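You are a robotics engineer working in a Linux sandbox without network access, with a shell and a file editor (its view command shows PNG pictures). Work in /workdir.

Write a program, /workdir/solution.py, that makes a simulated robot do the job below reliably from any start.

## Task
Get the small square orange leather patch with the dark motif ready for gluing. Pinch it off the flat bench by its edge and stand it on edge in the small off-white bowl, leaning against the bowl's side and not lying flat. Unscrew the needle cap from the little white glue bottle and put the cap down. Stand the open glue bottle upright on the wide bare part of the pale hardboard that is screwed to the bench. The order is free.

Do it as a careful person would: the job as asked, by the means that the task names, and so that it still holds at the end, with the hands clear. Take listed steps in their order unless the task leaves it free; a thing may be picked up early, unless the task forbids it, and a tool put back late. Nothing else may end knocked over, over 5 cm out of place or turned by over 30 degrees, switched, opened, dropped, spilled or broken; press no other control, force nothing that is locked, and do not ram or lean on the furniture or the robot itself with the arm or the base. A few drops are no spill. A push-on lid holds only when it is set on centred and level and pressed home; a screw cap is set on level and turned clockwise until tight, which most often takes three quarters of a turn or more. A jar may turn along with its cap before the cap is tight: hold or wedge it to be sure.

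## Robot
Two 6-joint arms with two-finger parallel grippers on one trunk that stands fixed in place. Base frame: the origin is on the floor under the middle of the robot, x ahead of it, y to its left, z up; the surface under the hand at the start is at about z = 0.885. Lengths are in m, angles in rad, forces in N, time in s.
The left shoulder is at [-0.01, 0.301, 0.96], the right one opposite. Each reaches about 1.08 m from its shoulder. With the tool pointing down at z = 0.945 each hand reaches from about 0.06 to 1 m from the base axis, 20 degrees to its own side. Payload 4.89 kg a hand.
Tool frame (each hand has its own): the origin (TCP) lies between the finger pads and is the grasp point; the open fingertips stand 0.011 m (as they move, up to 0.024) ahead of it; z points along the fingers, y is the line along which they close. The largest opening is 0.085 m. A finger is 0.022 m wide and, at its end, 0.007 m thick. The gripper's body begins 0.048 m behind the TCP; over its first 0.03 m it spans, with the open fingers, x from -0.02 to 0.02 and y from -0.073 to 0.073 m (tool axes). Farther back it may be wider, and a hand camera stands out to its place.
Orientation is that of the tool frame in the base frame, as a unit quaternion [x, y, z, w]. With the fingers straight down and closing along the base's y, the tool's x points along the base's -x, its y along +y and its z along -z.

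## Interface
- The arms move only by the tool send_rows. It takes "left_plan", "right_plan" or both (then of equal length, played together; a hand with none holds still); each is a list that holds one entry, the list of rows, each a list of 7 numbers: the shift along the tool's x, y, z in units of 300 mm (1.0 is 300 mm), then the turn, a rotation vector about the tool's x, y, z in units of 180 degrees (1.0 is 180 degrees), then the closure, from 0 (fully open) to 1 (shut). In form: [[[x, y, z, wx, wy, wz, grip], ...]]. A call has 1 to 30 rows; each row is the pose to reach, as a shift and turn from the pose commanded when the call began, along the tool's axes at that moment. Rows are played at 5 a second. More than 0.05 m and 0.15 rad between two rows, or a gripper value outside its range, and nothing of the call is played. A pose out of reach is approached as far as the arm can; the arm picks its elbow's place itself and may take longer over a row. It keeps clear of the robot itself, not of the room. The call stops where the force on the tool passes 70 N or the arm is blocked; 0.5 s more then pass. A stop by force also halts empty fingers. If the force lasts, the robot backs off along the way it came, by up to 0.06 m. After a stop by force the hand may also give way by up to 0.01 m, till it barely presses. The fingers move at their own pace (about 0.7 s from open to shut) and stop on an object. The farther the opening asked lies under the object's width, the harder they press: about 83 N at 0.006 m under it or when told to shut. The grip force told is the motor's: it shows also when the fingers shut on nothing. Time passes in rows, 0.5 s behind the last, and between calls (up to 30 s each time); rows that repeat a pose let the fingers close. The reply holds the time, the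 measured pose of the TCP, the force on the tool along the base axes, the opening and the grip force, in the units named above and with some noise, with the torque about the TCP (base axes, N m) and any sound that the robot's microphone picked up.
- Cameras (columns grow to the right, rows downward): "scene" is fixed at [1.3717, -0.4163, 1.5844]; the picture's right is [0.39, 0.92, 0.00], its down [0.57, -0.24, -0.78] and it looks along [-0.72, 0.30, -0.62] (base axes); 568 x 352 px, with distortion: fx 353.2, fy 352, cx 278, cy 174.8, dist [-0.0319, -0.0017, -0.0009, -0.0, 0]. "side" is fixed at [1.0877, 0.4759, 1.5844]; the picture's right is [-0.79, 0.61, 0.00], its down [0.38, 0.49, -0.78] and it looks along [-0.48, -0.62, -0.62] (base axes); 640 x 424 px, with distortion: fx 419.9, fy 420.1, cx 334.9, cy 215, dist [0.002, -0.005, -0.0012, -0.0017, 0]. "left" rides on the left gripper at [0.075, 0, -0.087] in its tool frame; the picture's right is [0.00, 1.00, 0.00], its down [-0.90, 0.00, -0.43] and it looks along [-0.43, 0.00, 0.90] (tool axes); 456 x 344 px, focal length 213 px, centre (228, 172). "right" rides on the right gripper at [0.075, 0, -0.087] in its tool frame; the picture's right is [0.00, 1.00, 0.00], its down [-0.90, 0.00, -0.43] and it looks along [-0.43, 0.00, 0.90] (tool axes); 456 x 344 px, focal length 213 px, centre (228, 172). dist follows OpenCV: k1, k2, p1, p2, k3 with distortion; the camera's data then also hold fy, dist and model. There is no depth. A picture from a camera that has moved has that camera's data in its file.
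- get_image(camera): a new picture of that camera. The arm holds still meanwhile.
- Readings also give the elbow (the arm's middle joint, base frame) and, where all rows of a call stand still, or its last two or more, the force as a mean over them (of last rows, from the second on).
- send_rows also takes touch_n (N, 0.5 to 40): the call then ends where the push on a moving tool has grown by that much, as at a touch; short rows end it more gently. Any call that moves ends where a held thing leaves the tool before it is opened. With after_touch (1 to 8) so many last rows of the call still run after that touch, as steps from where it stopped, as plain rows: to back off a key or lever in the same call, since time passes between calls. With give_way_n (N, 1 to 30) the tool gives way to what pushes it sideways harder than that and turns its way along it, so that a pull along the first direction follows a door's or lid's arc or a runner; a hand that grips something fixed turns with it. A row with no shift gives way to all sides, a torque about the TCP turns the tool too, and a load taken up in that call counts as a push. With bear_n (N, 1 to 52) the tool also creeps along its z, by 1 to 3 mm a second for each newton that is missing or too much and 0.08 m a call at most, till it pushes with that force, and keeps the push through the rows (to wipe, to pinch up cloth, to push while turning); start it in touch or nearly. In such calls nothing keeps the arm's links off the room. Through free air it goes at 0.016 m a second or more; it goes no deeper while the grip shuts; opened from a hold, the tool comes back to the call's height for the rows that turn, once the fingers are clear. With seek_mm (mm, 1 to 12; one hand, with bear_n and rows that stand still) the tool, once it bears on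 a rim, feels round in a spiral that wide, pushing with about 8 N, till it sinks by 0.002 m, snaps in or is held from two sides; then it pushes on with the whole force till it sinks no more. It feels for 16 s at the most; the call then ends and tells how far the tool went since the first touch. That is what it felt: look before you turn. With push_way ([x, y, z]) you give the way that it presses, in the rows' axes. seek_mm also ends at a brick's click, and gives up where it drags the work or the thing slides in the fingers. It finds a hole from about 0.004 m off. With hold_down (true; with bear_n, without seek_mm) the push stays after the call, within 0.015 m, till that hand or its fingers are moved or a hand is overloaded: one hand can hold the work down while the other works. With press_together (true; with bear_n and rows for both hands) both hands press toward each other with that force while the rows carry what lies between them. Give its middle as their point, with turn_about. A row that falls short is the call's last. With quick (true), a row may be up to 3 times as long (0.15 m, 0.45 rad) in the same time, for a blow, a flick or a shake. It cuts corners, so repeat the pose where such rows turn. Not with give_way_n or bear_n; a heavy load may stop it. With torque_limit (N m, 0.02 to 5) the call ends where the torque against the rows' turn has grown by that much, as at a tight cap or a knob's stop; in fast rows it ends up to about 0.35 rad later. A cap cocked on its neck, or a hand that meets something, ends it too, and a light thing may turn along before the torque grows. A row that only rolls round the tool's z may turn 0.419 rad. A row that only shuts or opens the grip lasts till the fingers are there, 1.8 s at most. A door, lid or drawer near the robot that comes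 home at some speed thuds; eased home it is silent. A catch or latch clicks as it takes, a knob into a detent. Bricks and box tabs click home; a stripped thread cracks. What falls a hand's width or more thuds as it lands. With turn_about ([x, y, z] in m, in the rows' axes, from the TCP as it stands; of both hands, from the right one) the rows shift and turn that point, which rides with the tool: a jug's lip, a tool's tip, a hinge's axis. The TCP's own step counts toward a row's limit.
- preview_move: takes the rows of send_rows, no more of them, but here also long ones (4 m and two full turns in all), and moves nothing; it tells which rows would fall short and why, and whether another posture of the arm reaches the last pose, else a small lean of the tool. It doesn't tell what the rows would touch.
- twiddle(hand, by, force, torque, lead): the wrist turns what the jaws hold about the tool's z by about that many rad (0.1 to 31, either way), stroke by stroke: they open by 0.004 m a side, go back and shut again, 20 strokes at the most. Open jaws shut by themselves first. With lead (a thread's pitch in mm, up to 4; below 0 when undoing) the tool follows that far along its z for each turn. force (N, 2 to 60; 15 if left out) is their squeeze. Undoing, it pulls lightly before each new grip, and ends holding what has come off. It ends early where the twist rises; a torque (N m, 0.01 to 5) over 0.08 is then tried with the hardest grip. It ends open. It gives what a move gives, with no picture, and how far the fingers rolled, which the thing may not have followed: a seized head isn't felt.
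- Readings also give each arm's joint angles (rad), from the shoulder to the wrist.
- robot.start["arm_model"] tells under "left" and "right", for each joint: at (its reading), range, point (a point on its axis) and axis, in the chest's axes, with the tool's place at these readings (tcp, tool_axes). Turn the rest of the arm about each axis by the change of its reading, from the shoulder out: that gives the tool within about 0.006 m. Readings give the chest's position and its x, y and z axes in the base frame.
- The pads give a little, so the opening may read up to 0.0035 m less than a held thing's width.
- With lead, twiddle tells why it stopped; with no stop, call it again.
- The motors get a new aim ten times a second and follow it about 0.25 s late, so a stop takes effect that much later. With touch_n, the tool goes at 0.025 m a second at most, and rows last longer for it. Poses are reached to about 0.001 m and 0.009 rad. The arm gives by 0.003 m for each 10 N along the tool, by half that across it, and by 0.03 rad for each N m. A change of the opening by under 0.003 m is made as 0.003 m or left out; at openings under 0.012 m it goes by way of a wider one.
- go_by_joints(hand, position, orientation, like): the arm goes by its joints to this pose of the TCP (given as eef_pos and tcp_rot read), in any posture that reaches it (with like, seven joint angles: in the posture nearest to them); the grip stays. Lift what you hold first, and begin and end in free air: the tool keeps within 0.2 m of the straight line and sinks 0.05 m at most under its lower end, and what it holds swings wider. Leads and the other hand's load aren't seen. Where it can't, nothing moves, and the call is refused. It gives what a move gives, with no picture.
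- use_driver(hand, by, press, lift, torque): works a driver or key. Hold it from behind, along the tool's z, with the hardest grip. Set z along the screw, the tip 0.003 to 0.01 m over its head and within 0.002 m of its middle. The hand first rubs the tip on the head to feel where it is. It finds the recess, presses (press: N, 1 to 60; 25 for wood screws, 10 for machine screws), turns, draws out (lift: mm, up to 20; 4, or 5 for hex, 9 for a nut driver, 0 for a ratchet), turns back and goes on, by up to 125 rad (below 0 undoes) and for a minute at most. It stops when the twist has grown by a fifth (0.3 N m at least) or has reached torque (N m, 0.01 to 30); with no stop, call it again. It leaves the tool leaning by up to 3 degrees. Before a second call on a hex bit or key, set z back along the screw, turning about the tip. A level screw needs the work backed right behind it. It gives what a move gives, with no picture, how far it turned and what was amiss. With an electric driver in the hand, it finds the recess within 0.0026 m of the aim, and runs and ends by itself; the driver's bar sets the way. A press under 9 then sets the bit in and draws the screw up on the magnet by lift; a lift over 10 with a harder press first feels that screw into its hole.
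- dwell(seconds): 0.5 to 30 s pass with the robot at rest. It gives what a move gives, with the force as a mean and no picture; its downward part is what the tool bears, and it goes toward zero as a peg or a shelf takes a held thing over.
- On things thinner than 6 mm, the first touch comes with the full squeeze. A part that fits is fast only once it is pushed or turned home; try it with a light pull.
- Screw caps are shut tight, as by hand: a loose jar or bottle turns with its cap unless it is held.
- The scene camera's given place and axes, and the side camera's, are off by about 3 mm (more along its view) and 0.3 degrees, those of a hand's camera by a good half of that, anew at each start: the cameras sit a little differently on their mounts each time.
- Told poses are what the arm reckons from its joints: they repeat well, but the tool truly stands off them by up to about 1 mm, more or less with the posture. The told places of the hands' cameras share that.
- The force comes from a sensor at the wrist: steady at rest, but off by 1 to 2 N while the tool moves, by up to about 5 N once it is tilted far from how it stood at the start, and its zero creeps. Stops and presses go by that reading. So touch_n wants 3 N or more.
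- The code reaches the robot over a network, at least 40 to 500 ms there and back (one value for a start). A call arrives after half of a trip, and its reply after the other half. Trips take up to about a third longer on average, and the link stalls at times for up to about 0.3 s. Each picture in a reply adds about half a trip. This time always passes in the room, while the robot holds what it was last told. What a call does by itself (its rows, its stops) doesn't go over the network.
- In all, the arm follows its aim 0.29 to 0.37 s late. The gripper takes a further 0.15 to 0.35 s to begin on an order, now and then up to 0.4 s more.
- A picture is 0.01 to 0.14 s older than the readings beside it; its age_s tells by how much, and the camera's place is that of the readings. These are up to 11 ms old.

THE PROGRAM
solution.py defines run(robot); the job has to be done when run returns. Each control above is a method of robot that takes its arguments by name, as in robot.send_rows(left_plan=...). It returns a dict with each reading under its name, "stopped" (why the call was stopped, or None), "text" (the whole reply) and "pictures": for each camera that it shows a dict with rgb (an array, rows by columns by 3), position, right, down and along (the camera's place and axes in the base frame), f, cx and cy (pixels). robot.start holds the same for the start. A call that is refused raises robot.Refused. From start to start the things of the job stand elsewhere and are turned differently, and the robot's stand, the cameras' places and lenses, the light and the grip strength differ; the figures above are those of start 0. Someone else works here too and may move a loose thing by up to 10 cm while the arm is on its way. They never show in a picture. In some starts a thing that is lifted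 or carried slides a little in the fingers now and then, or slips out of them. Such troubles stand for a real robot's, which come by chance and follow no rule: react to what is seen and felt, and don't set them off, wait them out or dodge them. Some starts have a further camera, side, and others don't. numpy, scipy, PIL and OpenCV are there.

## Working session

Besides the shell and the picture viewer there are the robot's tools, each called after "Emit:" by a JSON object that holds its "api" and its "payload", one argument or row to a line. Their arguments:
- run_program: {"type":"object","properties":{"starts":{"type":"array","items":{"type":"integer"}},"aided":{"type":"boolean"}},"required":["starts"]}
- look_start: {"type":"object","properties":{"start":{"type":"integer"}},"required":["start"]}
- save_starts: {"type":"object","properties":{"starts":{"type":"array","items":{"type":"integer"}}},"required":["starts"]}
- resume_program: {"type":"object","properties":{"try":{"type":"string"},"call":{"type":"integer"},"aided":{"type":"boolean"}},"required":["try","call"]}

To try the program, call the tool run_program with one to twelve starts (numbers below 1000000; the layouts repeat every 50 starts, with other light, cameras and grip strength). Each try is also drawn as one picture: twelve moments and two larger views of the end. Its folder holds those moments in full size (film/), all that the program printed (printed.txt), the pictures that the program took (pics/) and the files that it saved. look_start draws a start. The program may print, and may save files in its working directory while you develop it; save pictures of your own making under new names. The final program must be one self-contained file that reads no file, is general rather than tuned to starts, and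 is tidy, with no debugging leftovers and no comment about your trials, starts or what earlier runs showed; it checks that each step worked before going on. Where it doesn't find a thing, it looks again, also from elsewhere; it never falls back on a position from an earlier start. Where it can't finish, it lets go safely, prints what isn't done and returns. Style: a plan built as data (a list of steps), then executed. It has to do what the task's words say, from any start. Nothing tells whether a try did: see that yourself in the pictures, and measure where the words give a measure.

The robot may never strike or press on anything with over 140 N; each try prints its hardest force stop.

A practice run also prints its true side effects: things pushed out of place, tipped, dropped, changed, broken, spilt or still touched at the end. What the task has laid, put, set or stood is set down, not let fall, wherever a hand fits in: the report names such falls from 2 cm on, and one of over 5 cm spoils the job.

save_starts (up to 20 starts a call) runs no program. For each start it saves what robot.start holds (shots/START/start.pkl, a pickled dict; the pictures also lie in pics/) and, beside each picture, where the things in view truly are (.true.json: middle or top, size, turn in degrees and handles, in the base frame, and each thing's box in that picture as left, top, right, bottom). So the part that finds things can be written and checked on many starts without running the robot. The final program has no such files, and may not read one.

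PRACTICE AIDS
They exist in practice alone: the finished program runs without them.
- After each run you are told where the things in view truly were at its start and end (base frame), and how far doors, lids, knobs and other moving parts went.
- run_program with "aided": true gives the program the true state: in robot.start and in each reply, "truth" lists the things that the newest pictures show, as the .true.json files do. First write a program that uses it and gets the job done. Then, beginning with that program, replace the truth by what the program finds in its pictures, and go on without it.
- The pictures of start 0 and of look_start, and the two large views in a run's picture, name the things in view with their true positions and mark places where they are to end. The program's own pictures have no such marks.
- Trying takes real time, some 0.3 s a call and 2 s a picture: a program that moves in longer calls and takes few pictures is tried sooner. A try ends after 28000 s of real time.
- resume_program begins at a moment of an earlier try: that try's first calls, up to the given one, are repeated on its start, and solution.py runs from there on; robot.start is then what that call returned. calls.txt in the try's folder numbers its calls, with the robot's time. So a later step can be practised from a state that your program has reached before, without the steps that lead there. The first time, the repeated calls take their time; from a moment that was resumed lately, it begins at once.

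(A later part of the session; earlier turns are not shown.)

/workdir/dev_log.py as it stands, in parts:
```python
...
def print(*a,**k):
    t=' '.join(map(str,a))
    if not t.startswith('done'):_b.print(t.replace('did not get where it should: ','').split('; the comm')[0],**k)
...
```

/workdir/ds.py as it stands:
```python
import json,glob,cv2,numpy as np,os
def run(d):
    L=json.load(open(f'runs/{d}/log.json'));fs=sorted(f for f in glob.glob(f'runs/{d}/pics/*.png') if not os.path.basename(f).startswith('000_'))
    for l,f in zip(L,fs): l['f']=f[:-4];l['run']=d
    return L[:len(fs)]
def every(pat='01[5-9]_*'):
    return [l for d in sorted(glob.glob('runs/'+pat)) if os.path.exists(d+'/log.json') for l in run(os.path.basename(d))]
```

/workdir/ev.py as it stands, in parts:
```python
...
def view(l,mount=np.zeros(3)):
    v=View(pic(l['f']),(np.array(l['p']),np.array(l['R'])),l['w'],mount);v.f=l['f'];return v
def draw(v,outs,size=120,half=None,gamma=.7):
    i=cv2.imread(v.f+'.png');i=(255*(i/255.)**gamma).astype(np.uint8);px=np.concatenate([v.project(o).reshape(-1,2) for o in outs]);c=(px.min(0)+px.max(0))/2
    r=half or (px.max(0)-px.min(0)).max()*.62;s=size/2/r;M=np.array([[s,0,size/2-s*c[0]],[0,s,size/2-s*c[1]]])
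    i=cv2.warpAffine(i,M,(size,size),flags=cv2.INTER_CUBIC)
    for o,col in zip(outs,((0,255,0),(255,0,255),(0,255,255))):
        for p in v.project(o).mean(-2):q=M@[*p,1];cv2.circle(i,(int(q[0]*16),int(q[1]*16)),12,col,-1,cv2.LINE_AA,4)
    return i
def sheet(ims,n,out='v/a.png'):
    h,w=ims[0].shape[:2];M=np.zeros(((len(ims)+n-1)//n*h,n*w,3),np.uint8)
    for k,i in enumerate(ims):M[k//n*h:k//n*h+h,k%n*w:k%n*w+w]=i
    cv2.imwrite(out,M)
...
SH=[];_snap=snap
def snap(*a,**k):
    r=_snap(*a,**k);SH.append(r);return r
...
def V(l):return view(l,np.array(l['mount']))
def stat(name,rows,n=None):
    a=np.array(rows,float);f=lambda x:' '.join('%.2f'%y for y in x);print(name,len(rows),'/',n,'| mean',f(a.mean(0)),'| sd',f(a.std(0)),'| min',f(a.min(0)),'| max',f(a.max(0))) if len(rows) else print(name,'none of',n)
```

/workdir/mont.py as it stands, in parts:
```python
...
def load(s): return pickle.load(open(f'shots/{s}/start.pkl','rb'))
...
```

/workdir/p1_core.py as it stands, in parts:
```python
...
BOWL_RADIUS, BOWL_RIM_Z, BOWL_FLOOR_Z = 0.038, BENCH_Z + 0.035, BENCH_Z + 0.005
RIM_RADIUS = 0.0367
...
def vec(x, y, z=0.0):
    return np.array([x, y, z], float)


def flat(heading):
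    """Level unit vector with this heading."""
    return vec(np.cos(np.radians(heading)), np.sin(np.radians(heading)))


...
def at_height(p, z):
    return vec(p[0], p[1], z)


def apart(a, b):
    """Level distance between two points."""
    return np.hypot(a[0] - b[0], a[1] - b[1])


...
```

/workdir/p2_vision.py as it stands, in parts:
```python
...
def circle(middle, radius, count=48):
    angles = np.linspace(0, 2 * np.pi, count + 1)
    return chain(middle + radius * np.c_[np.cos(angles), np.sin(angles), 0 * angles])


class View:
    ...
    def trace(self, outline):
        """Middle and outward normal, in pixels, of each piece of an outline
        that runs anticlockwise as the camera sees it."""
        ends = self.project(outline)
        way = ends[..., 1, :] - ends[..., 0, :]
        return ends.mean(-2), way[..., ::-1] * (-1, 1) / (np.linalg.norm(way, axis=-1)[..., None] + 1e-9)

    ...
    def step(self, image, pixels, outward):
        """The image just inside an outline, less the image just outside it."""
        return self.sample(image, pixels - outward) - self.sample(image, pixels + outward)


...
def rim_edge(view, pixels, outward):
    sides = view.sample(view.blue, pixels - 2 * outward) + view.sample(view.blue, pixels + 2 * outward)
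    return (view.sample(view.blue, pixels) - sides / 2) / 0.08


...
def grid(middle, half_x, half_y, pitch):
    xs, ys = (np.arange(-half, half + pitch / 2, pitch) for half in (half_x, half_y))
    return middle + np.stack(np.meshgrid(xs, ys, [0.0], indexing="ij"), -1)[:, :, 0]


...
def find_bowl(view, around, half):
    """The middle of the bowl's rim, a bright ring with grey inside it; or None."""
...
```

```bash
cd /workdir && cat p3_job.py
```

```text
# ---------------------------------------------------------------- the workplace

# Places are taken from the mat's corner, once that is found.
SPOTS = [vec(0.10, -0.075), vec(0.125, -0.075), vec(0.10, -0.10), vec(0.15, -0.075)]
CAP_BESIDE = vec(0.08, 0.0)
BOTTLE_AREAS = [vec(0.36, 0.38), vec(0.17, 0.42), vec(0.17, 0.12), vec(0.12, -0.08)]
LEVER_PUNCH = vec(0.19, -0.37)
STRIP_MIDDLE = -0.17

LOOKOUTS = [("right", 0.35, -0.33), ("left", 0.35, 0.15), ("right", 0.35, -0.08), ("right", 0.35, -0.55),
            ("left", 0.35, 0.40), ("right", 0.55, -0.20), ("left", 0.55, 0.15)]
HOLD_HEADING = -58
PINCH_TILT, PINCH_BEHIND, STAND_SLOPE, LEAST_SLOPE = 55, 0.012, 79, 52


class Job:
    """The two arms, and what is known of the things."""

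    def __init__(self, robot):
        readings = dict(robot.start)
        self.left, self.right = Arm(robot, "left", readings), Arm(robot, "right", readings)
        self.arms = (self.right, self.left)
        self.arm = self.right
        self.corner = self.spot = self.bottle = self.bowl = self.patch = self.held = None
        self.capped, self.bowl_filled, self.lean_heading = True, False, None

    @property
    def bottle_parts(self):
        return CAPPED if self.capped else UNCAPPED

    def use(self, arm):
        """Work with this arm, with the other one out of its way."""
        (self.left if arm is self.right else self.right).park()
        self.arm = arm
        return arm

    def on_surface(self, point):
        x, y, _ = point - self.corner
        return at_height(point, BENCH_Z if x < -0.012 or y < -0.2 else MAT_Z if min(x, y) > 0 else BOARD_Z)

    def in_front(self, points):
        """Whether places lie on the bare strip of the bench or on the near part of the boards."""
        x, y, _ = np.moveaxis(points - self.corner, -1, 0)
        return x < np.where((y > -0.19) & (y < 0.63), 0.14, -0.02)

    def obstacles(self, bowl=True):
        things = [(self.corner + LEVER_PUNCH, 0.08, 1.45), (self.spot + CAP_BESIDE / 2, 0.07, 0.99)]
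        return things + [(self.bowl, BOWL_RADIUS, BOWL_RIM_Z)] * bowl

    def lookouts(self):
        """Views of the bench from above, from one place after another."""
        for side, x, y in LOOKOUTS:
            arm = self.use(getattr(self, side))
            arm.travel(vec(x, y, 1.28), tool_axes(0))
            yield arm.look()


def check_cameras(job):
    for arm in job.arms:
        job.use(arm).jaws(0.05)
        for outward in (0.2, 0.05, 0.32):
            arm.travel(vec(0.36, outward * np.sign(arm.base[1]), TRAVEL_Z), tool_axes(0, -25))
            mount = measure_mount(arm.look())
            if mount is not None:
                arm.mount = arm.mount + mount
                break


def find_spot(job):
    job.corner = next((corner for corner in map(find_mat_corner, job.lookouts()) if corner is not None), None)
    if job.corner is None:
        raise Trouble("the cutting mat beside the hardboard is not in view")
    spots = [at_height(job.corner + offset, BOARD_Z) for offset in SPOTS]
    job.use(job.right).travel(*viewpoint(spots[0] + CAP_BESIDE / 2, 0, 0, 0.3, above=12), 1.1)
    view = job.right.look()
    job.spot = next((spot for spot in spots
                     if is_bare(view, spot, 0.04) and is_bare(view, spot + CAP_BESIDE, 0.025)), None)
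    if job.spot is None:
        raise Trouble("no bare place shows on the hardboard")


def spot_is_known(job):
    return job.spot is not None


# ---------------------------------------------------------------- the bottle

def locate_bottle(job):
    arm = job.use(job.left)
    last_seen = [] if job.bottle is None else [job.bottle]
    for area in last_seen + [job.corner + offset for offset in BOTTLE_AREAS]:
        views = []
        for turn in (27, -18):
            arm.travel(*viewpoint(at_height(area, 0.93), arm.bearing(area) + turn, 30, 0.33))
            views.append(arm.look())
        job.bottle = find_bottle(views, job.on_surface(area), 0.18, job.bottle_parts)
        if job.bottle is not None:
            return
    raise Trouble("the bottle is not seen standing anywhere")


def grip_bottle(job, grasp, axes, opening):
    """Bring the left hand to the bottle, making sure on the way that it is still there."""
    arm = job.use(job.left)
    arm.jaws(0.046)
    arm.travel(grasp - axes[:, 2] * 0.1, axes)
    for back, options in ((0.06, {}), (0.035, {"step": 0.008}), (0.0, {"step": 0.005, "touch_n": 6})):
        arm.go(grasp - axes[:, 2] * back, axes, **options)
        seen = find_bottle([arm.look()], job.bottle, 0.02, job.bottle_parts)
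        if seen is None or apart(seen, job.bottle) > 0.016 or abs((seen - job.bottle) @ axes[:, 1]) > 0.005:
            raise Trouble("the bottle is no longer where it was seen")
    if not arm.grasp(opening, Load(BOTTLE_WIDTH, None)):
        raise Trouble("the left hand did not get hold of the bottle")


def pick_bottle(job):
    axes = tool_axes(job.left.bearing(job.bottle) - 5, 45)
    grip_bottle(job, job.bottle + UP * 0.038 - axes[:, 2] * 0.012, axes, 0.0265)


def stand_bottle(job):
    """Carry the bottle low, round the things at the back of the mat, and set it down."""
    arm = job.left
    place, axes = arm.pose
    foot = axes.T @ (job.bottle - place)
    axes = tool_axes(HOLD_HEADING, 45)
    down = job.spot - axes @ foot
    lifted = place + vec(-0.01, 0.005, 0.022)
    clear = vec(min(lifted[0], job.corner[0] + 0.19), lifted[1] + 0.02, lifted[2])
    try:
        arm.go(lifted, step=0.01)
        arm.go(clear, step=0.03)
        arm.go(down + UP * 0.022, axes, step=0.03)
    finally:
        job.bottle = job.on_surface(arm.pose[0] + arm.pose[1] @ foot)
    if not arm.holds():
        raise Trouble("the bottle slipped out of the hand")
    if not arm.touch_down(down[2], 0.012):
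        raise Trouble("the bottle did not meet the hardboard")
    release_bottle(job)


def release_bottle(job):
    job.left.release(0.046)
    job.left.shift(-job.left.pose[1][:, 2] * 0.07, step=0.01)


def views_of_spot(job):
    arm = job.use(job.right)
    for heading in (-58, 32, -148):
        arm.travel(job.spot + UP * 0.16, tool_axes(heading), 1.045)
        yield arm.look()


def bottle_is_on_board(job):
    """Look down on the spot, which also tells whether the bottle is open."""
    for view in views_of_spot(job):
        foot = find_bottle([view], job.spot, 0.04, (BODY,))
        if foot is not None:
            job.bottle, job.capped = foot, not mouth_is_open(view, foot)
            return apart(foot, job.spot) < 0.03
    return False


def measure_bottle(job):
    foot = find_bottle(list(views_of_spot(job)), job.spot, 0.04, (BODY,))
    if foot is None:
        raise Trouble("the bottle does not stand on the hardboard")
    job.bottle = foot


def hold_bottle(job):
    """Grip the bottle low down, which leaves room for the other hand above."""
    grasp = job.bottle - flat(HOLD_HEADING) * 0.019 + UP * 0.0285
    grip_bottle(job, grasp, tool_axes(HOLD_HEADING, 50), 0.026)


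def unscrew_cap(job):
    """Turn the cap stroke by stroke, until a light pull no longer lifts the other hand."""
    left, right = job.left, job.right
    back, forth = tool_axes(HOLD_HEADING - 40), tool_axes(HOLD_HEADING + 40)
    right.jaws(0.028)
    right.travel(job.bottle + UP * 0.135, back, 1.1)
    right.go(job.bottle + UP * 0.083, step=0.005, touch_n=6)
    for stroke in range(1, 17):
        if stroke == 9:
            left.jaws(0.024)
        if not (right.grasp(0.013, Load(CAP_WIDTH, None)) and left.holds()):
            raise Trouble("the hands do not hold the cap and the bottle")
        grip = job.bottle + UP * (0.083 + 0.0006 * min(stroke, 6))
        right.move(grip, forth, turn=0.14, strained=True, torque_limit=2)
        level = left.pose[0][2]
        right.move(grip + UP * 0.005, strained=True, hold=3)
        if left.pose[0][2] - level < 0.001 and not right.move(grip + UP * 0.016, step=0.004, touch_n=5):
            if not right.holds():
                raise Trouble("the cap slipped out of the hand")
            return
        right.move(grip, strained=True)
        right.release(0.028)
        right.move(grip, back, turn=0.14, strained=True)
    raise Trouble("the cap does not come off")


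def put_cap_down(job):
    arm = job.right
    arm.go(at_height(job.spot + CAP_BESIDE, arm.pose[0][2]), tool_axes(HOLD_HEADING), step=0.02)
    if not (arm.touch_down(BOARD_Z + 0.083 - CAP_FOOT, 0.008) and arm.holds()):
        raise Trouble("the cap was not set on the hardboard")
    arm.release(0.03)
    arm.shift(UP * 0.14, step=0.015)


def bottle_is_open(job):
    return bottle_is_on_board(job) and not job.capped


# ---------------------------------------------------------------- the patch

def survey(job, patch=True):
    """Find the bowl and, if asked, the patch lying on the bench."""
    job.bowl = job.patch = None
    for view in job.lookouts():
        middle = vec(view.eye[0] + 0.15, view.eye[1], BENCH_Z)
        if job.bowl is None:
            job.bowl = find_bowl(view, middle, 0.3)
        if patch and job.patch is None:
            job.patch = find_flat_patch(view, middle, 0.3, job.in_front)
        if job.bowl is not None and (job.patch or not patch):
            return
    raise Trouble(f"the {'bowl' if job.bowl is None else 'patch'} is not seen on the bench")


def pinch_pose(patch, heading):
    """The hand comes from behind the patch, camera up, so that the lower corners of its pads reach the bench."""
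    axes = tool_axes(heading + 180, -PINCH_TILT)
    return patch.middle - UP * 0.001 - flat(heading) * PINCH_BEHIND - axes @ PAD_CORNER, axes


def over_bowl_pose(bowl, heading):
    """With the fingers down just short of the bowl, the camera looks straight into it."""
    return at_height(bowl, CARRY_Z) - flat(heading) * 0.06, tool_axes(heading + 180)


def lean_headings(job, arm):
    """The ways that the patch can face when this arm leans it in the bowl, the easiest first."""
    options = []
    for heading in range(0, 360, 20):
        axes = tool_axes(heading + 180, STAND_SLOPE - PINCH_TILT)
        poses = [(at_height(job.bowl, z), axes) for z in (0.94, 1.0)] + [over_bowl_pose(job.bowl, heading)]
        room = min(arm.room(*pose, job.obstacles(bowl=False)) for pose in poses)
        if room > 0.01:
            roll = arm.solve(*poses[0])[6]
            options.append((abs(roll - arm.read("joint angles")[6]) + abs(roll) - 30 * min(room, 0.06), heading))
    return [heading for _, heading in sorted(options)]


def best_pinch(job, arms, patch):
    """The arm and the way to come at the patch that leave most room, or None."""
    options = []
    for arm in arms:
        for heading in heading_of(patch.axes[:, 0]) + np.array([0, 180]):
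            place, axes = pinch_pose(patch, heading)
            poses = [(place, axes), (place + UP * 0.1, axes), (at_height(place, CARRY_Z), tool_axes(heading + 180))]
            room = min(arm.room(*pose, job.obstacles()) for pose in poses)
            if room > 0.003:
                options.append((min(room, 0.025) - 0.002 * abs(arm.solve(place, axes)[6]), arm, heading))
    return max(options, key=lambda option: option[0])[1:] if options else None


def drag_patch(job, arms):
    """Slide the patch with a fingertip to a place where there is room to pinch it."""
    start = job.patch.middle
    goals = [start + flat(way) * length for length in (0.06, 0.12) for way in range(0, 360, 30)]
    goals = [goal for goal in goals if abs(goal[0] - job.corner[0] - STRIP_MIDDLE) < 0.12
             and min(apart(p, job.bowl) for p in np.linspace(start, goal, 9)[1:]) > min(apart(start, job.bowl), 0.08)]
    for twist, goal in [(twist, goal) for twist in (0, 50, -50) for goal in goals]:
        turn = spin(UP * np.radians(twist))
        if not best_pinch(job, arms, Patch(goal, turn @ job.patch.axes, None)):
            continue
        for arm in job.arms:
            axes, lift = tool_axes(arm.bearing(start)), UP * (fingertip(0) + 0.001)
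            if min(arm.room(start + lift, axes), arm.room(goal + lift, turn @ axes)) > 0:
                job.use(arm).jaws(0.0)
                arm.travel(start + lift + UP * 0.04, axes)
                if not arm.touch_down((start + lift)[2], 0.005):
                    raise Trouble("the fingertip did not meet the patch")
                arm.go(at_height(goal, arm.pose[0][2] - 0.001), turn @ axes, step=0.005, turn=0.06)
                arm.shift(UP * 0.06, step=0.01)
                return
    raise Trouble("there is no room to pinch the patch")


def pinch_patch(job):
    """Come down on the patch, correcting by each new look, and close lightly on its edges."""
    if apart(job.patch.middle, job.bowl) < BOWL_RADIUS:
        raise Trouble("the patch lies in the bowl")
    arms = [arm for arm in job.arms if lean_headings(job, arm)]
    if not best_pinch(job, arms, job.patch):
        drag_patch(job, arms)
        survey(job)
    choice = best_pinch(job, arms, job.patch)
    if not choice:
        raise Trouble("there is no room to pinch the patch")
    arm, heading = choice
    job.use(arm).jaws(0.05)

    def look_again(leeway):
        seen = find_flat_patch(arm.look(), job.on_surface(job.patch.middle), 0.03, job.in_front)
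        if not seen or apart(seen.middle, job.patch.middle) > leeway or abs(seen.axes[:, 0] @ flat(heading)) < 0.98:
            raise Trouble("the patch is no longer where it was seen")
        if seen.axes[:, 0] @ flat(heading) < 0:
            seen = Patch(seen.middle, seen.axes * (-1, -1, 1), seen.skews[::-1])
        job.patch = seen
        return heading_of(seen.axes[:, 0])

    place, axes = pinch_pose(job.patch, heading)
    arm.travel(place + UP * 0.05, axes)
    for height, leeway in ((0.012, 0.015), (0.006, 0.004)):
        heading = look_again(leeway)
        place, axes = pinch_pose(job.patch, heading)
        arm.go(place + UP * height, axes, step=0.012)
    if not arm.touch_down(place[2], 0.006, force=4):
        raise Trouble("the fingers did not meet the bench")
    arm.move(arm.pose[0] - UP * 0.001)
    look_again(0.0025)
    if not arm.grasp(PATCH_WIDTH - 0.001, Load(PATCH_WIDTH, (place, axes))):
        raise Trouble("the fingers did not catch the patch's edges")
    middle = arm.pose[1].T @ (job.patch.middle - arm.pose[0])
    job.held = Patch(middle * (1, 0, 1), axes.T @ patch_axes(heading), job.patch.skews)
    arm.shift(UP * 0.018, step=0.006)
    see_held_patch(job, arm.look())


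def see_held_patch(job, view):
    """The front edge of the held patch, in the tool's frame, and the angle between the patch and the bench
    when the fingers point down."""
    patch = find_held_patch(view, job.held)
    if not (patch and job.arm.holds()):
        raise Trouble("the patch is not between the fingers")
    slope = np.degrees(np.arctan2(patch.axes[2, 0], patch.axes[0, 0]))
    foot = patch.middle + patch.axes[:, 0] * PATCH_LENGTH / 2
    if abs(slope - PINCH_TILT) > 15 or np.linalg.norm(foot - PAD_CORNER) < 0.031:
        raise Trouble("the patch has slid too far between the fingers")
    return foot, slope


def carry_patch(job):
    """Bring the patch, hanging from the fingers, to just short of the bowl."""
    arm = job.arm
    arm.go(at_height(arm.pose[0], CARRY_Z), tool_axes(heading_of(job.patch.axes[:, 0]) + 180), step=0.012, turn=0.1)
    for back in (0.0, 0.11, -0.11, 0.0, 0.11, -0.11):
        headings = lean_headings(job, arm)
        if not headings:
            raise Trouble(f"the bowl is out of the {arm.side} arm's reach")
        job.lean_heading = headings[0]
        place, axes = over_bowl_pose(job.bowl, job.lean_heading)
        arm.travel(place - flat(job.lean_heading) * back, axes, CARRY_Z)
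        view = arm.look()
        see_held_patch(job, view)
        before, seen = job.bowl, find_bowl(view, at_height(view.eye, 0), 0.15)
        if seen is not None:
            job.bowl = seen
            if not back and apart(seen, before) < 0.015:
                return
            return carry_patch(job)
    raise Trouble("the bowl is no longer where it was seen")


def lean_patch(job):
    """Lower the patch into the bowl, bring it up against the side, stand it on the floor and let go."""
    arm, way = job.arm, flat(job.lean_heading)
    foot, slope = see_held_patch(job, arm.look())
    axes = tool_axes(job.lean_heading + 180, STAND_SLOPE - slope)

    def place(back, z):
        return at_height(job.bowl, z) - way * back - axes @ foot

    def see_both():
        view = arm.look()
        now, seen = see_held_patch(job, view), find_bowl(view, job.bowl, 0.015)
        if np.linalg.norm(now[0] - foot) > 0.003:
            raise Trouble("the patch has slid between the fingers")
        if seen is None or apart(seen, job.bowl) > 0.005:
            raise Trouble("the bowl is no longer where it was seen")

    hover = BOWL_FLOOR_Z + 0.003
    arm.go(place(0.010, BOWL_RIM_Z + 0.01), axes, step=0.015, turn=0.1)
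    see_both()
    arm.go(place(0.013, hover), step=0.008)
    see_both()
    arm.go(place(0.022, hover), step=0.002)
    arm.go(place(0.021, hover), step=0.002)
    if not arm.move(place(0.021, hover - 0.006), step=0.0006, hold=0, touch_n=2.5):
        raise Trouble("the patch did not meet the bowl's floor")
    arm.release(0.047)
    arm.shift(-axes[:, 2] * 0.045, step=0.006)


def look_into_bowl(job):
    """A view down into the bowl, wherever that is now."""
    for _ in range(3):
        if job.bowl is None:
            survey(job, patch=False)
        for arm in sorted(job.arms, key=lambda arm: arm is not job.arm):
            headings = lean_headings(job, arm)
            if headings:
                heading = job.lean_heading if job.lean_heading in headings else headings[0]
                place, axes = over_bowl_pose(job.bowl, heading)
                job.use(arm).travel(place + UP * 0.015, axes, CARRY_Z + 0.015)
                view = arm.look()
                job.bowl = find_bowl(view, job.bowl, 0.03)
                if job.bowl is not None:
                    return view
                break
    raise Trouble("the inside of the bowl can't be seen")


def patch_leans(job):
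    view = look_into_bowl(job)
    job.bowl_filled = leather_in_bowl(view, job.bowl)
    leaning = find_leaning_patch(view, job.bowl) if job.bowl_filled else None
    return leaning is not None and leaning[1] > LEAST_SLOPE


def empty_bowl(job):
    """No finger fits behind a patch that has slid flat in the bowl: tip it out,
    low over the bare bench, and put the bowl back where it stood."""
    if not job.bowl_filled:
        return
    grasp, options = at_height(job.bowl, BOWL_RIM_Z - 0.003), []
    for arm in job.arms:
        for heading in range(0, 360, 15):
            x, y, _ = job.bowl + flat(heading) * 0.1 - job.corner
            if abs(x - STRIP_MIDDLE) < 0.1 and -0.25 < y < 0.55:
                room = min(arm.room(grasp + flat(heading) * ahead + UP * up, tool_axes(heading, tilt),
                                    job.obstacles(bowl=False))
                           for ahead, up, tilt in ((0, 0, 45), (0, 0.1, 45), (0.03, 0.02, 0),
                                                   (0.06, 0.02, -40), (0.06, 0.02, -72)))
                if room > 0:
                    options.append((min(room, 0.03) - 0.1 * abs(x - STRIP_MIDDLE), arm, heading))
    if not options:
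        raise Trouble("there is no room to tip the patch out of the bowl")
    _, arm, heading = max(options, key=lambda option: option[0])
    axes = tool_axes(heading, 45)
    grasp = grasp + axes[:, 2] * 0.002
    job.use(arm).jaws(FULL_OPENING)
    arm.travel(grasp - axes[:, 2] * 0.07, axes)
    seen = find_bowl(arm.look(), job.bowl, 0.02)
    if seen is None or abs((seen - job.bowl) @ axes[:, 1]) > 0.003:
        raise Trouble("the bowl is no longer where it was seen")
    arm.go(grasp, step=0.005, touch_n=6)
    if not arm.grasp(0.069, Load(2 * BOWL_RADIUS, (grasp, axes))):
        raise Trouble("the hand did not get hold of the bowl")
    ahead = grasp + flat(heading) * 0.06
    arm.go(grasp + UP * 0.02, step=0.006)
    arm.go(ahead + UP * 0.02, step=0.01)
    arm.go(ahead + UP * 0.018, tool_axes(heading, -72), turn=0.1, hold=5)
    arm.go(ahead + UP * 0.035, step=0.01)
    arm.go(grasp + UP * 0.025, axes, turn=0.1)
    arm.touch_down(grasp[2], 0.008)
    arm.release(FULL_OPENING)
    job.bowl_filled = False
    arm.shift(-axes[:, 2] * 0.07, step=0.01)


# ---------------------------------------------------------------- the plan

# A goal's steps are run, from the first one again after a mishap, until its check passes.
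Goal = namedtuple("Goal", "wording needs steps check tries")

BENCH = Goal("find the bare part of the hardboard", None,
             [check_cameras, find_spot], spot_is_known, 2)
BOTTLE = Goal("stand the glue bottle on the hardboard", BENCH,
              [locate_bottle, pick_bottle, stand_bottle], bottle_is_on_board, 4)
CAP = Goal("unscrew the cap and put it down", BOTTLE,
           [measure_bottle, hold_bottle, unscrew_cap, put_cap_down, release_bottle], bottle_is_open, 3)
PATCH = Goal("lean the patch in the bowl", BENCH,
             [empty_bowl, survey, pinch_patch, carry_patch, lean_patch], patch_leans, 8)
PLAN = [BENCH, BOTTLE, CAP, PATCH]


def attempt(job, action):
    """What the action returns; after a mishap the hands let go and the answer is False."""
    try:
        return action(job)
    except Trouble as trouble:
        print(f"{action.__name__}: {trouble}")
    for arm in job.arms:
        try:
            arm.let_go()
        except Trouble as trouble:
            print(f"letting go: {trouble}")
    return False


def reach(job, goal):
    for _ in range(goal.tries):
        all(attempt(job, step) is not False for step in goal.steps)
        if attempt(job, goal.check):
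            return True
    return False


def park_arms(job):
    for arm in job.arms:
        arm.park()


def run(robot):
    job, done = Job(robot), {}
    for review in (False, True):
        for goal in PLAN:
            ready = goal.needs is None or done[goal.needs.wording]
            done[goal.wording] = ready and (review and attempt(job, goal.check) or reach(job, goal))
    attempt(job, park_arms)
    for wording, finished in done.items():
        print(f"{'done' if finished else 'NOT DONE'}: {wording}")
```

```bash
cd /workdir && cat dev_log.py ev.py; ls runs | tail -20; ls runs/029_start13 runs/029_start13/pics | head -100
```

```text
import json as _json, sys as _sys
_LOG=[];_T={};_NOTE=[]
def _look(self):
    r=self.robot.get_image(camera=self.side);f=_sys._getframe(1);names=[]
    while f and len(names)<3:names.append(f.f_code.co_name);f=f.f_back
    _T.pop('needle cap',None)
    for t in r.get('truth',[]):_T[t['name']]=t
    _LOG.append(dict(tag=names[0],via=names,side=self.side,p=self.pose[0].tolist(),R=self.pose[1].tolist(),w=float(self.read('gripper_width')),t=self.readings['t'],mount=self.mount.tolist(),
        found=[],truth={k:_T[k] for k in ('square leather patch','dye dish','glue bottle','needle cap','bare hardboard') if k in _T}))
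    return View(r['pictures'][self.side],self.pose,self.read('gripper_width'),self.mount)
Arm.look=_look
def _plain(x):
    if isinstance(x,(tuple,list)):return [_plain(y) for y in x]
    return np.asarray(x).tolist() if x is not None else None
def _wrap(name):
    f=globals()[name]
    def g(*a,**k):
        r=f(*a,**k);_LOG[-1]['found'].append([name,_plain(r),_plain(a[1]) if len(a)>1 else None])
        if name=='find_leaning_patch':print('lean',None if r is None else round(r[1]),_T.get('square leather patch',{}).get('tilt',''),end=' ')
        return r
    globals()[name]=g
for _n in 'measure_mount find_mat_corner is_bare find_bottle mouth_is_open find_bowl find_flat_patch find_held_patch leather_in_bowl find_leaning_patch'.split():_wrap(_n)
_CALLS=[];_send=Arm.send
def _logsend(self,rows,**o):
    s=_send(self,rows,**o);f=_sys._getframe(1)
    while f.f_code.co_name in('move','go','shift','travel','touch_down','jaws','park','grasp','release'):f=f.f_back
    _CALLS.append([round(self.readings['t'],1),f.f_code.co_name,f.f_lineno,self.side[0],len(rows),s,self.pose[0].round(4).tolist(),float(self.read('gripper_width')),float(self.read('gripper_force')),self.read('contact_force').tolist()])
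    return s
Arm.send=_logsend
_run=run
import builtins as _b
def print(*a,**k):
    t=' '.join(map(str,a))
    if not t.startswith('done'):_b.print(t.replace('did not get where it should: ','').split('; the comm')[0],**k)
def run(robot):
    try:_run(robot)
    finally:_json.dump(_LOG,open('log.json','w'));_json.dump(_CALLS,open('moves.json','w'))
import json,glob,cv2,numpy as np,sys,time
from ds import every
exec(open('p1_core.py').read());exec(open('p2_vision.py').read())
def pic(f):
    c=json.load(open(f+'.json'));c['rgb']=cv2.imread(f+'.png')[:,:,::-1].copy();return c
def view(l,mount=np.zeros(3)):
    v=View(pic(l['f']),(np.array(l['p']),np.array(l['R'])),l['w'],mount);v.f=l['f'];return v
def draw(v,outs,size=120,half=None,gamma=.7):
    i=cv2.imread(v.f+'.png');i=(255*(i/255.)**gamma).astype(np.uint8);px=np.concatenate([v.project(o).reshape(-1,2) for o in outs]);c=(px.min(0)+px.max(0))/2
    r=half or (px.max(0)-px.min(0)).max()*.62;s=size/2/r;M=np.array([[s,0,size/2-s*c[0]],[0,s,size/2-s*c[1]]])
    i=cv2.warpAffine(i,M,(size,size),flags=cv2.INTER_CUBIC)
    for o,col in zip(outs,((0,255,0),(255,0,255),(0,255,255))):
        for p in v.project(o).mean(-2):q=M@[*p,1];cv2.circle(i,(int(q[0]*16),int(q[1]*16)),12,col,-1,cv2.LINE_AA,4)
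    return i
def sheet(ims,n,out='v/a.png'):
    h,w=ims[0].shape[:2];M=np.zeros(((len(ims)+n-1)//n*h,n*w,3),np.uint8)
    for k,i in enumerate(ims):M[k//n*h:k//n*h+h,k%n*w:k%n*w+w]=i
    cv2.imwrite(out,M)
np.set_printoptions(precision=1,suppress=True,linewidth=170)
import ds
SH=[];_snap=snap
def snap(*a,**k):
    r=_snap(*a,**k);SH.append(r);return r
def P(a):return Patch(np.array(a[0]),np.array(a[1]),tuple(a[2]))
def V(l):return view(l,np.array(l['mount']))
def stat(name,rows,n=None):
    a=np.array(rows,float);f=lambda x:' '.join('%.2f'%y for y in x);print(name,len(rows),'/',n,'| mean',f(a.mean(0)),'| sd',f(a.std(0)),'| min',f(a.min(0)),'| max',f(a.max(0))) if len(rows) else print(name,'none of',n)
023_start2
023_start5
024_start10
024_start14
024_start5
024_start9
025_start10
025_start14
025_start5
025_start9
026_start11
027_start11
028_start1
028_start2
029_start1
029_start12
029_start13
029_start3
029_start4
029_start6
runs/029_start13:
calls.txt
film
film.png
log.json
moves.json
pics
printed.txt
solution.py

runs/029_start13/pics:
000_left.json
000_left.png
000_right.json
000_right.png
000_scene.json
000_scene.png
000_side.json
000_side.png
005_right.json
005_right.png
010_left.json
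010_left.png
014_right.json
014_right.png
018_right.json
018_right.png
022_left.json
022_left.png
024_left.json
024_left.png
031_left.json
031_left.png
033_left.json
033_left.png
036_left.json
036_left.png
054_right.json
054_right.png
057_right.json
057_right.png
061_right.json
061_right.png
065_right.json
065_right.png
075_left.json
075_left.png
078_left.json
078_left.png
080_left.json
080_left.png
143_right.json
143_right.png
146_right.json
146_right.png
150_right.json
150_right.png
152_right.json
152_right.png
157_right.json
157_right.png
161_right.json
161_right.png
165_right.json
165_right.png
166_right.json
166_right.png
168_right.json
168_right.png
178_right.json
178_right.png
181_right.json
181_right.png
186_right.json
186_right.png
188_right.json
188_right.png
192_right.json
192_right.png
197_right.json
197_right.png
200_right.json
200_right.png
201_right.json
201_right.png
203_right.json
203_right.png
206_right.json
206_right.png
217_right.json
217_right.png
220_right.json
220_right.png
224_right.json
224_right.png
227_right.json
227_right.png
231_right.json
231_right.png
235_right.json
```

```bash
cd /workdir && cat ds.py; cat runs/029_start13/printed.txt | head -50; cat > b1.py <<'E'
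from ev import *
import sys
ims=[]
for l in every('029_*')+every('028_*'):
    if l['tag']!='see_both':continue
    fb=[f for f in l['found'] if f[0]=='find_bowl']
    if not fb: continue
    v=V(l);SH.clear()
    around=np.array(fb[0][2])
    r=find_bowl(v,around,0.015)
    t=l['truth']['dye dish']
    tm=np.array(t.get('middle',t.get('top')))
    print(l['f'][5:],None if r is None else ((r-tm)[:2]*1000).round(1),((around-tm)[:2]*1000).round(1),[(round(s[0][2]*1000,1),round(s[1],2)) for s in SH])
E
python3 b1.py
```

```text
import json,glob,cv2,numpy as np,os
def run(d):
    L=json.load(open(f'runs/{d}/log.json'));fs=sorted(f for f in glob.glob(f'runs/{d}/pics/*.png') if not os.path.basename(f).startswith('000_'))
    for l,f in zip(L,fs): l['f']=f[:-4];l['run']=d
    return L[:len(fs)]
def every(pat='01[5-9]_*'):
    return [l for d in sorted(glob.glob('runs/'+pat)) if os.path.exists(d+'/log.json') for l in run(os.path.basename(d))]
lean_patch: the bowl is no longer where it was seen
lean_patch: the bowl is no longer where it was seen
lean_patch: the bowl is no longer where it was seen
lean_patch: the bowl is no longer where it was seen
lean_patch: the bowl is no longer where it was seen
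lean_patch: the bowl is no longer where it was seen
lean_patch: the bowl is no longer where it was seen
lean_patch: the bowl is no longer where it was seen
lean_patch: the bowl is no longer where it was seen
lean_patch: the bowl is no longer where it was seen
lean_patch: the bowl is no longer where it was seen
lean_patch: the bowl is no longer where it was seen
lean_patch: the bowl is no longer where it was seen
lean_patch: the bowl is no longer where it was seen
lean_patch: the bowl is no longer where it was seen
lean_patch: the bowl is no longer where it was seen
NOT DONE: lean the patch in the bowlTraceback (most recent call last):
  File "/workdir/b1.py", line 13, in <module>
    print(l['f'][5:],None if r is None else ((r-tm)[:2]*1000).round(1),((around-tm)[:2]*1000).round(1),[(round(s[0][2]*1000,1),round(s[1],2)) for s in SH])
                                              ~^~~
TypeError: unsupported operand type(s) for -: 'float' and 'NoneType'
```

```bash
cd /workdir && python3 -c "
from ds import *
l=every('029_start13')[-3];print(l['truth'])"
```

```text
{'square leather patch': {'name': 'square leather patch', 'centre': [0.401, -0.221, 0.951], 'size': [0.061, 0.063, 0.002], 'yaw': 103.0, 'tilt': 55, 'foot_top_z': [0.914, 0.988]}, 'dye dish': {'name': 'dye dish', 'centre': [0.34, -0.198, 0.903], 'size': [0.076, 0.074, 0.035], 'yaw': 140.0, 'tilt': 0, 'foot_top_z': [0.885, 0.92]}, 'glue bottle': {'name': 'glue bottle', 'centre': [0.641, -0.393, 0.921], 'size': [0.03, 0.03, 0.066], 'yaw': -128.0, 'tilt': 0, 'foot_top_z': [0.888, 0.954]}, 'needle cap': {'name': 'needle cap', 'centre': [0.72, -0.389, 0.908], 'size': [0.022, 0.018, 0.039], 'yaw': -127.0, 'tilt': 0, 'foot_top_z': [0.888, 0.927]}, 'bare hardboard': {'name': 'bare hardboard', 'top': [0.71, -0.425, 0.888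], 'size': [0.18, 0.26], 'yaw': -90.0}}
```

```bash
cd /workdir && cat > b1.py <<'E'
from ev import *
import sys
ims=[];last=None
for l in every('029_*')+every('028_*'):
    if l['tag']!='see_both':continue
    fb=[f for f in l['found'] if f[0]=='find_bowl']
    if not fb: continue
    v=V(l);SH.clear()
    around=np.array(fb[0][2])
    r=find_bowl(v,around,0.015)
    t=l['truth']['dye dish']
    tm=np.array(t['centre']);tm[2]=BOWL_RIM_Z
    print(l['f'][5:].replace('/pics/',' '),round(l['p'][2],3),None if r is None else ((r-tm)[:2]*1000).round(1),((around-tm)[:2]*1000).round(1),[(round(float(s[0][2])*1000,1),round(float(s[1]),2)) for s in SH])
    if r is None and len(ims)<8 and (l['run']!=last or len(ims)<4): ims.append(draw(v,[circle(tm,RIM_RADIUS)],300,half=110));last=l['run']
sheet(ims,4)
E
python3 b1.py
```

```text
029_start1 178_right 0.982 [-1.8 -1.1] [-1.2 -1.1] [(36.8, 0.73)]
029_start1 180_right 0.945 [-2.6 -1.4] [-1.2 -1.1] [(36.5, 0.62)]
029_start12 177_right 0.98 [0.2 0.1] [0.2 0.5] [(37.3, 0.83)]
029_start12 179_right 0.943 [ 0.1 -0.4] [0.2 0.5] [(37.0, 0.56)]
029_start12 237_right 0.98 [0.2 0.6] [-0.1  0.9] [(37.3, 0.77)]
029_start12 239_right 0.943 [ 0.6 -0.2] [-0.1  0.9] [(37.2, 0.62)]
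029_start13 168_right 0.984 None [-1.5  0.4] [(36.8, 0.62), (36.9, 0.25), (36.7, 0.06)]
029_start13 203_right 0.982 [-1.9  0.5] [-1.5  0.5] [(37.0, 0.62)]
029_start13 206_right 0.944 None [-1.5  0.5] [(37.1, 0.46), (36.9, 0.23), (36.8, 0.27)]
029_start13 242_right 0.982 [-2.2  0.8] [-1.4  0.3] [(36.9, 0.6)]
029_start13 244_right 0.945 None [-1.4  0.3] [(36.8, 0.5), (37.2, 0.23), (36.6, 0.23)]
029_start13 279_right 0.982 None [-1.7  0.4] [(37.0, 0.6), (36.9, 0.29), (36.3, 0.15)]
029_start13 314_right 0.983 None [-1.7  0.4] [(36.8, 0.6), (36.8, 0.29), (37.0, 0.29)]
029_start13 348_right 0.983 None [-1.5  0.3] [(37.0, 0.6), (36.7, 0.35), (37.0, 0.19)]
029_start13 381_right 0.983 [-0.5  0.7] [-1.6  0.5] [(36.4, 0.6)]
029_start13 383_right 0.945 None [-1.6  0.5] [(36.8, 0.4), (36.6, 0.27), (36.4, 0.25)]
029_start13 418_right 0.982 None [-1.5  0.3] [(37.0, 0.58), (37.0, 0.31), (36.7, 0.1)]
029_start13 459_right 0.982 None [-1.5  0.4] [(36.5, 0.71), (36.6, 0.29), (36.9, 0.12)]
029_start13 492_right 0.982 None [-1.5  0.3] [(37.0, 0.6), (36.9, 0.29), (36.7, 0.29)]
029_start13 525_right 0.982 None [-1.7  0.3] [(36.9, 0.58), (36.8, 0.25), (37.4, 0.15)]
029_start13 559_right 0.983 None [-1.7  0.4] [(36.8, 0.65), (36.9, 0.23), (36.6, 0.21)]
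029_start13 592_right 0.982 None [-1.4  0.4] [(36.2, 0.65), (36.4, 0.31), (36.5, 0.17)]
029_start13 625_right 0.982 [-0.5  0.7] [-1.4  0.5] [(36.4, 0.69)]
029_start13 627_right 0.945 None [-1.4  0.5] [(37.1, 0.54), (36.7, 0.21), (37.0, 0.23)]
029_start13 661_right 0.982 None [-1.5  0.5] [(37.1, 0.58), (36.8, 0.29), (36.9, 0.15)]
029_start13 694_right 0.981 None [-1.6  0.3] [(37.0, 0.65), (36.6, 0.33), (36.3, 0.17)]
029_start3 171_right 0.984 [-2.2 -2.3] [-2.1 -1.6] [(36.9, 0.69)]
029_start3 173_right 0.947 [-1.7 -1. ] [-2.1 -1.6] [(37.0, 0.6)]
029_start3 213_right 0.983 [-2.3 -2.2] [-1.7 -1.3] [(37.0, 0.62)]
029_start3 215_right 0.946 [-1.4 -0.4] [-1.7 -1.3] [(37.0, 0.65)]
029_start4 202_left 0.981 None [ 92.6 -22. ] [(36.7, 0.04), (36.5, 0.06), (36.7, 0.21)]
029_start4 252_left 0.983 [-1.   1.2] [-0.8  0.7] [(36.6, 0.69)]
029_start4 254_left 0.945 [-1.1  2.6] [-0.8  0.7] [(36.7, 0.58)]
029_start6 174_left 0.982 None [-1.4  0.2] [(36.3, 0.56), (36.5, 0.35), (37.2, 0.25)]
029_start6 214_left 0.982 None [-1.4  0.3] [(36.7, 0.6), (36.7, 0.42), (36.9, 0.29)]
029_start6 254_left 0.982 [-0.3 -0.2] [-1.5  0.4] [(36.6, 0.62)]
029_start6 256_left 0.944 [-0.6 -0.3] [-1.5  0.4] [(36.7, 0.56)]
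028_start1 174_right 0.983 [-1.4 -0.8] [-0.9 -1. ] [(36.9, 0.77)]
028_start1 207_right 0.983 [-1.5 -1.1] [-1. -1.] [(36.7, 0.75)]
028_start1 240_right 0.984 [-1.7 -1.1] [-0.9 -1.1] [(36.8, 0.83)]
028_start1 323_right 0.984 [-1.5 -1. ] [-1.  -0.8] [(36.8, 0.73)]
028_start1 355_right 0.984 [-1.9 -1. ] [-0.9 -0.9] [(36.7, 0.81)]
028_start1 434_right 0.984 [-1.7 -1.1] [-1.  -0.9] [(36.8, 0.77)]
028_start1 465_right 0.984 [-1.8 -1.2] [-0.8 -1.1] [(36.8, 0.79)]
028_start1 497_right 0.984 [-1.5 -1.1] [-1.  -0.9] [(36.8, 0.79)]
028_start1 553_right 0.984 [-1.9 -0.9] [-1.1 -0.8] [(36.7, 0.75)]
028_start1 584_right 0.984 [-1.9 -1.2] [-1. -1.] [(36.6, 0.77)]
028_start1 615_right 0.984 [-1.8 -1.2] [-1. -1.] [(36.7, 0.81)]
028_start1 646_right 0.984 [-1.4 -1. ] [-1.1 -0.9] [(37.0, 0.77)]
028_start1 648_right 0.948 [-2.2 -1.3] [-1.1 -0.9] [(36.6, 0.65)]
028_start2 174_left 0.984 [-0.6  0.9] [-0.8  1.3] [(37.0, 0.75)]
028_start2 176_left 0.946 None [-0.8  1.3] [(36.7, 0.56), (36.2, 0.12), (36.6, 0.19)]
```

View /workdir/v/a.png

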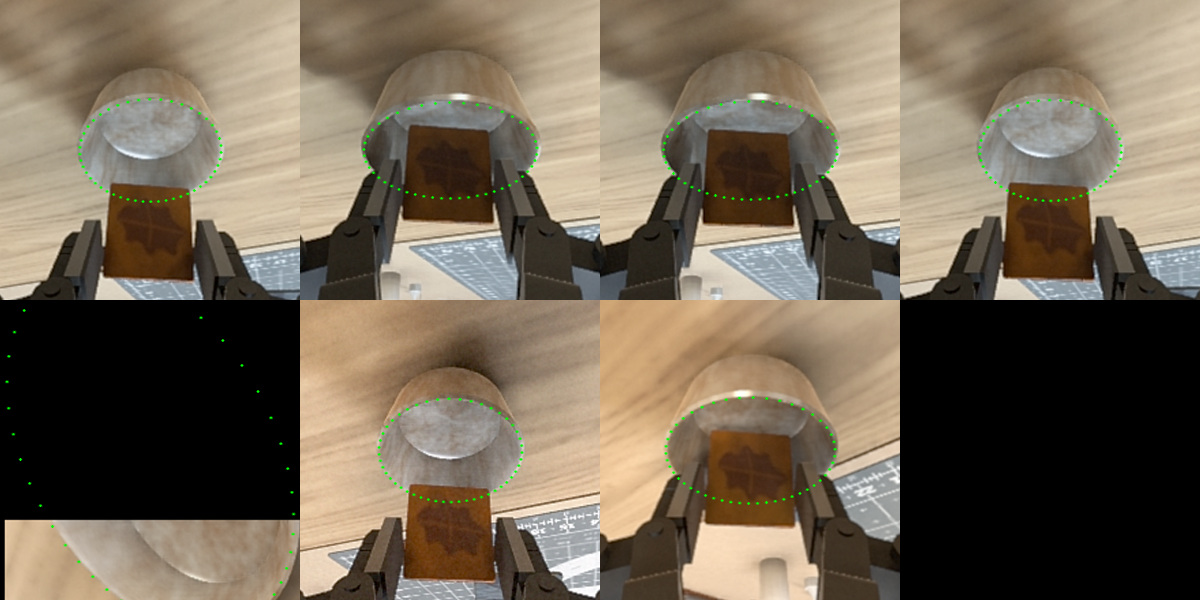

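```bash
cd /workdir && cat > b2.py <<'E'
from ev import *
def probe(view,around,half=0.004):
    around, ring = at_height(around, BOWL_RIM_Z), circle(vec(0, 0), RIM_RADIUS, 32)
    places = grid(around, half, half, np.linalg.norm(around - view.eye) / 150).reshape(-1,3)
    pixels, outward = view.trace(places[:, None, None] + ring)
    bright = np.clip(rim_edge(view, pixels, outward), -0.5, 1)
    greyer = np.clip(-view.step(view.warm, pixels, 4 * outward) / 0.12, -0.5, 1)
    n=np.maximum(np.isfinite(bright + greyer).sum(-1), 22)
    sc=np.nan_to_num(bright + greyer).sum(-1) / n
    k=sc.argmax()
    (x, y, radius), share = snap([view], lambda v, _: circle(vec(v[0], v[1], BOWL_RIM_Z), v[2]),[*places[k][:2], RIM_RADIUS], np.array([0.005, 0.005, 0.001]), rim_edge, 3.0)
    return sc[k],share,sc[k]+share
pos={0:[],1:[]};neg=[];neg2=[];rel=[]
rng=np.random.default_rng(0)
A=every('029_*')+every('028_*')
for l in A:
    if l['tag']!='see_both':continue
    fb=[f for f in l['found'] if f[0]=='find_bowl']
    if not fb: continue
    v=V(l);around=np.array(fb[0][2]);tm=np.array(l['truth']['dye dish']['centre'])
    if apart(around,tm)>.01: neg.append(probe(v,around));continue
    pos[int(l['p'][2]<.96)].append(probe(v,around))
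    for k in range(6):
        neg.append(probe(v,around+flat(rng.uniform(0,360))*rng.uniform(.012,.1)))
for k in pos:stat('pos%d'%k,pos[k])
stat('neg',neg);print(np.sort(np.array(neg)[:,2])[-12:].round(2).tolist())
E
python3 b2.py
```

```text
pos0 38 / None | mean 1.23 0.69 1.92 | sd 0.07 0.08 0.14 | min 1.09 0.56 1.72 | max 1.35 0.83 2.14
pos1 13 / None | mean 1.36 0.56 1.92 | sd 0.21 0.06 0.27 | min 1.03 0.42 1.51 | max 1.70 0.62 2.33
neg 307 / None | mean 0.27 0.16 0.43 | sd 0.19 0.10 0.26 | min -0.13 0.00 -0.05 | max 0.91 0.46 1.29
[0.93, 0.96, 0.99, 1.0, 1.03, 1.06, 1.12, 1.15, 1.18, 1.2, 1.24, 1.29]
```

```bash
cd /workdir && cat runs/029_start3/printed.txt; python3 - <<'E'
import json
for r in ('029_start3','029_start12','029_start1','029_start4','029_start6'):
    M=json.load(open(f'runs/{r}/moves.json'));print(r)
    for m in M:
        if m[1]=='lean_patch':print('  ',m[0],m[2],m[4],(m[5] or '')[:30],m[6],m[7],m[8],m[9])
E
```

```text
lean_patch: the patch did not meet the bowl's floor
lean 76 78 lean 76 78 029_start3
   280.6 1050 9  [0.3816, -0.475, 0.9839] 0.0417 5.4 [0.3, -0.7, 1.9]
   283.3 1052 9  [0.3827, -0.4726, 0.9469] 0.0417 5.5 [0.2, -0.8, 1.9]
   285.9 1054 9  [0.3867, -0.4647, 0.9463] 0.0417 5.4 [0.0, -1.1, 1.7]
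   287.1 1055 2  [0.3867, -0.4647, 0.9463] 0.0417 5.1 [0.0, -1.1, 1.8]
   290.4 1056 13  [0.3866, -0.4656, 0.9415] 0.0417 5.3 [0.0, -1.0, 1.7]
   351.0 1050 9  [0.3823, -0.4761, 0.9834] 0.0417 6.2 [0.2, -0.5, 1.4]
   353.7 1052 9  [0.3836, -0.4734, 0.9462] 0.0417 6.8 [0.1, -1.1, 1.5]
   356.5 1054 9  [0.3881, -0.4655, 0.9461] 0.0417 6.7 [0.2, -1.4, 1.8]
   357.6 1055 2  [0.3881, -0.4655, 0.9461] 0.0417 6.5 [0.1, -1.3, 1.5]
   360.7 1056 14 stopped in row 13 (right hand) [0.3881, -0.4661, 0.9412] 0.0417 6.1 [0.0, -0.7, 1.7]
   362.0 1058 1  [0.3878, -0.4664, 0.9413] 0.0472 0.0 [-0.1, -0.8, 1.9]
   365.1 1059 12  [0.3785, -0.4828, 0.9816] 0.0472 0.1 [0.1, -0.7, 1.3]
029_start12
   303.3 1050 9  [0.3988, -0.3983, 0.9803] 0.0416 4.0 [0.3, 0.0, 1.0]
   306.3 1052 9  [0.3991, -0.4016, 0.9433] 0.0416 3.5 [0.8, -0.1, 1.3]
   309.4 1054 9  [0.4006, -0.4109, 0.9434] 0.0416 3.7 [0.7, 0.4, 0.8]
   310.6 1055 2  [0.4006, -0.4094, 0.9435] 0.0416 3.7 [0.5, 0.1, 0.2]
   313.2 1056 14 stopped in row 10 (right hand) [0.4006, -0.4095, 0.9399] 0.0416 3.1 [1.1, 0.0, 1.0]
   314.9 1058 1  [0.4006, -0.4095, 0.9399] 0.0474 0.0 [1.0, -0.1, 0.9]
   318.1 1059 12  [0.3964, -0.3905, 0.9805] 0.0474 0.1 [0.7, 0.5, 0.8]
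   417.2 1050 9  [0.4003, -0.4001, 0.9804] 0.0416 2.2 [0.6, 0.1, 0.5]
   420.2 1052 9  [0.4005, -0.4031, 0.9434] 0.0416 2.6 [0.2, 0.4, 0.3]
   423.2 1054 9  [0.4021, -0.4122, 0.9436] 0.0416 2.5 [1.2, -0.1, 0.1]
   424.5 1055 2  [0.4022, -0.4107, 0.9436] 0.0416 3.1 [0.9, 0.0, 0.5]
   427.3 1056 14 stopped in row 11 (right hand) [0.4022, -0.4106, 0.9405] 0.0416 2.6 [0.1, 0.4, 0.8]
   428.7 1058 1  [0.4014, -0.4116, 0.9406] 0.0477 0.1 [0.3, 0.5, 0.8]
   431.9 1059 12  [0.3986, -0.3924, 0.9807] 0.0477 0.0 [0.5, 0.4, 0.1]
029_start1
   293.2 1050 9  [0.5118, -0.0455, 0.9821] 0.0419 6.2 [0.6, -0.7, -0.1]
   296.0 1052 9  [0.5133, -0.0449, 0.9449] 0.0419 6.4 [0.1, -0.7, 0.8]
   298.9 1054 9  [0.5221, -0.042, 0.9455] 0.0419 6.8 [-0.3, -1.2, 0.4]
   300.0 1055 2  [0.5221, -0.042, 0.9456] 0.0419 6.5 [-0.1, -1.1, 0.5]
   303.4 1056 14 stopped in row 13 (right hand) [0.5216, -0.042, 0.9403] 0.0419 6.4 [0.3, -1.0, 1.0]
   304.5 1058 1  [0.5216, -0.042, 0.9403] 0.0477 0.1 [-0.2, -1.3, 0.4]
   307.6 1059 12  [0.5044, -0.0474, 0.9808] 0.0477 0.2 [0.4, -1.2, 0.6]
029_start4
   364.4 1050 9  [0.3932, -0.0311, 0.981] 0.0421 6.3 [0.7, -0.2, 0.4]
   460.6 1050 9  [0.3009, -0.0079, 0.9826] 0.0421 6.3 [-0.4, -0.4, 0.5]
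   463.9 1052 9  [0.3022, -0.0107, 0.945] 0.0421 6.4 [-0.1, -0.3, 0.8]
   467.4 1054 9  [0.3085, -0.0164, 0.9452] 0.0421 6.3 [-0.2, 0.2, 1.1]
   468.8 1055 2  [0.3092, -0.0155, 0.9451] 0.0421 7.1 [-0.7, -0.2, 0.9]
   472.1 1056 13 stopped in row 13 (left hand): [0.3082, -0.015, 0.9405] 0.0421 7.2 [0.3, -0.6, 0.9]
   473.5 1058 1  [0.3082, -0.015, 0.9405] 0.0476 0.1 [0.0, -0.4, 0.9]
   476.9 1059 12  [0.2949, -0.0039, 0.9813] 0.0476 0.0 [0.1, -0.7, 0.7]
029_start6
   300.4 1050 9  [0.4675, -0.0857, 0.9821] 0.0416 4.2 [-0.1, -0.8, -1.0]
   375.0 1050 9  [0.4673, -0.0854, 0.9818] 0.0416 6.2 [0.2, -0.7, -0.9]
   448.9 1050 9  [0.4663, -0.085, 0.9821] 0.0416 6.9 [-0.2, -1.0, -1.2]
   452.0 1052 9  [0.4699, -0.0861, 0.9438] 0.0416 7.4 [-0.5, -0.8, -1.0]
   455.1 1054 9  [0.4779, -0.0896, 0.9444] 0.0416 6.8 [-1.1, -0.4, -1.2]
   456.4 1055 2  [0.4779, -0.0896, 0.9444] 0.0416 7.3 [-1.0, -0.3, -1.2]
   459.5 1056 14 stopped in row 12 (left hand): [0.477, -0.0893, 0.9412] 0.0416 6.9 [-0.5, -0.4, -0.3]
   460.8 1058 1  [0.477, -0.0893, 0.9412] 0.0471 0.0 [-0.8, -0.5, -0.8]
   464.0 1059 12  [0.4588, -0.0829, 0.9815] 0.0471 0.1 [-0.2, -0.7, -0.8]
```

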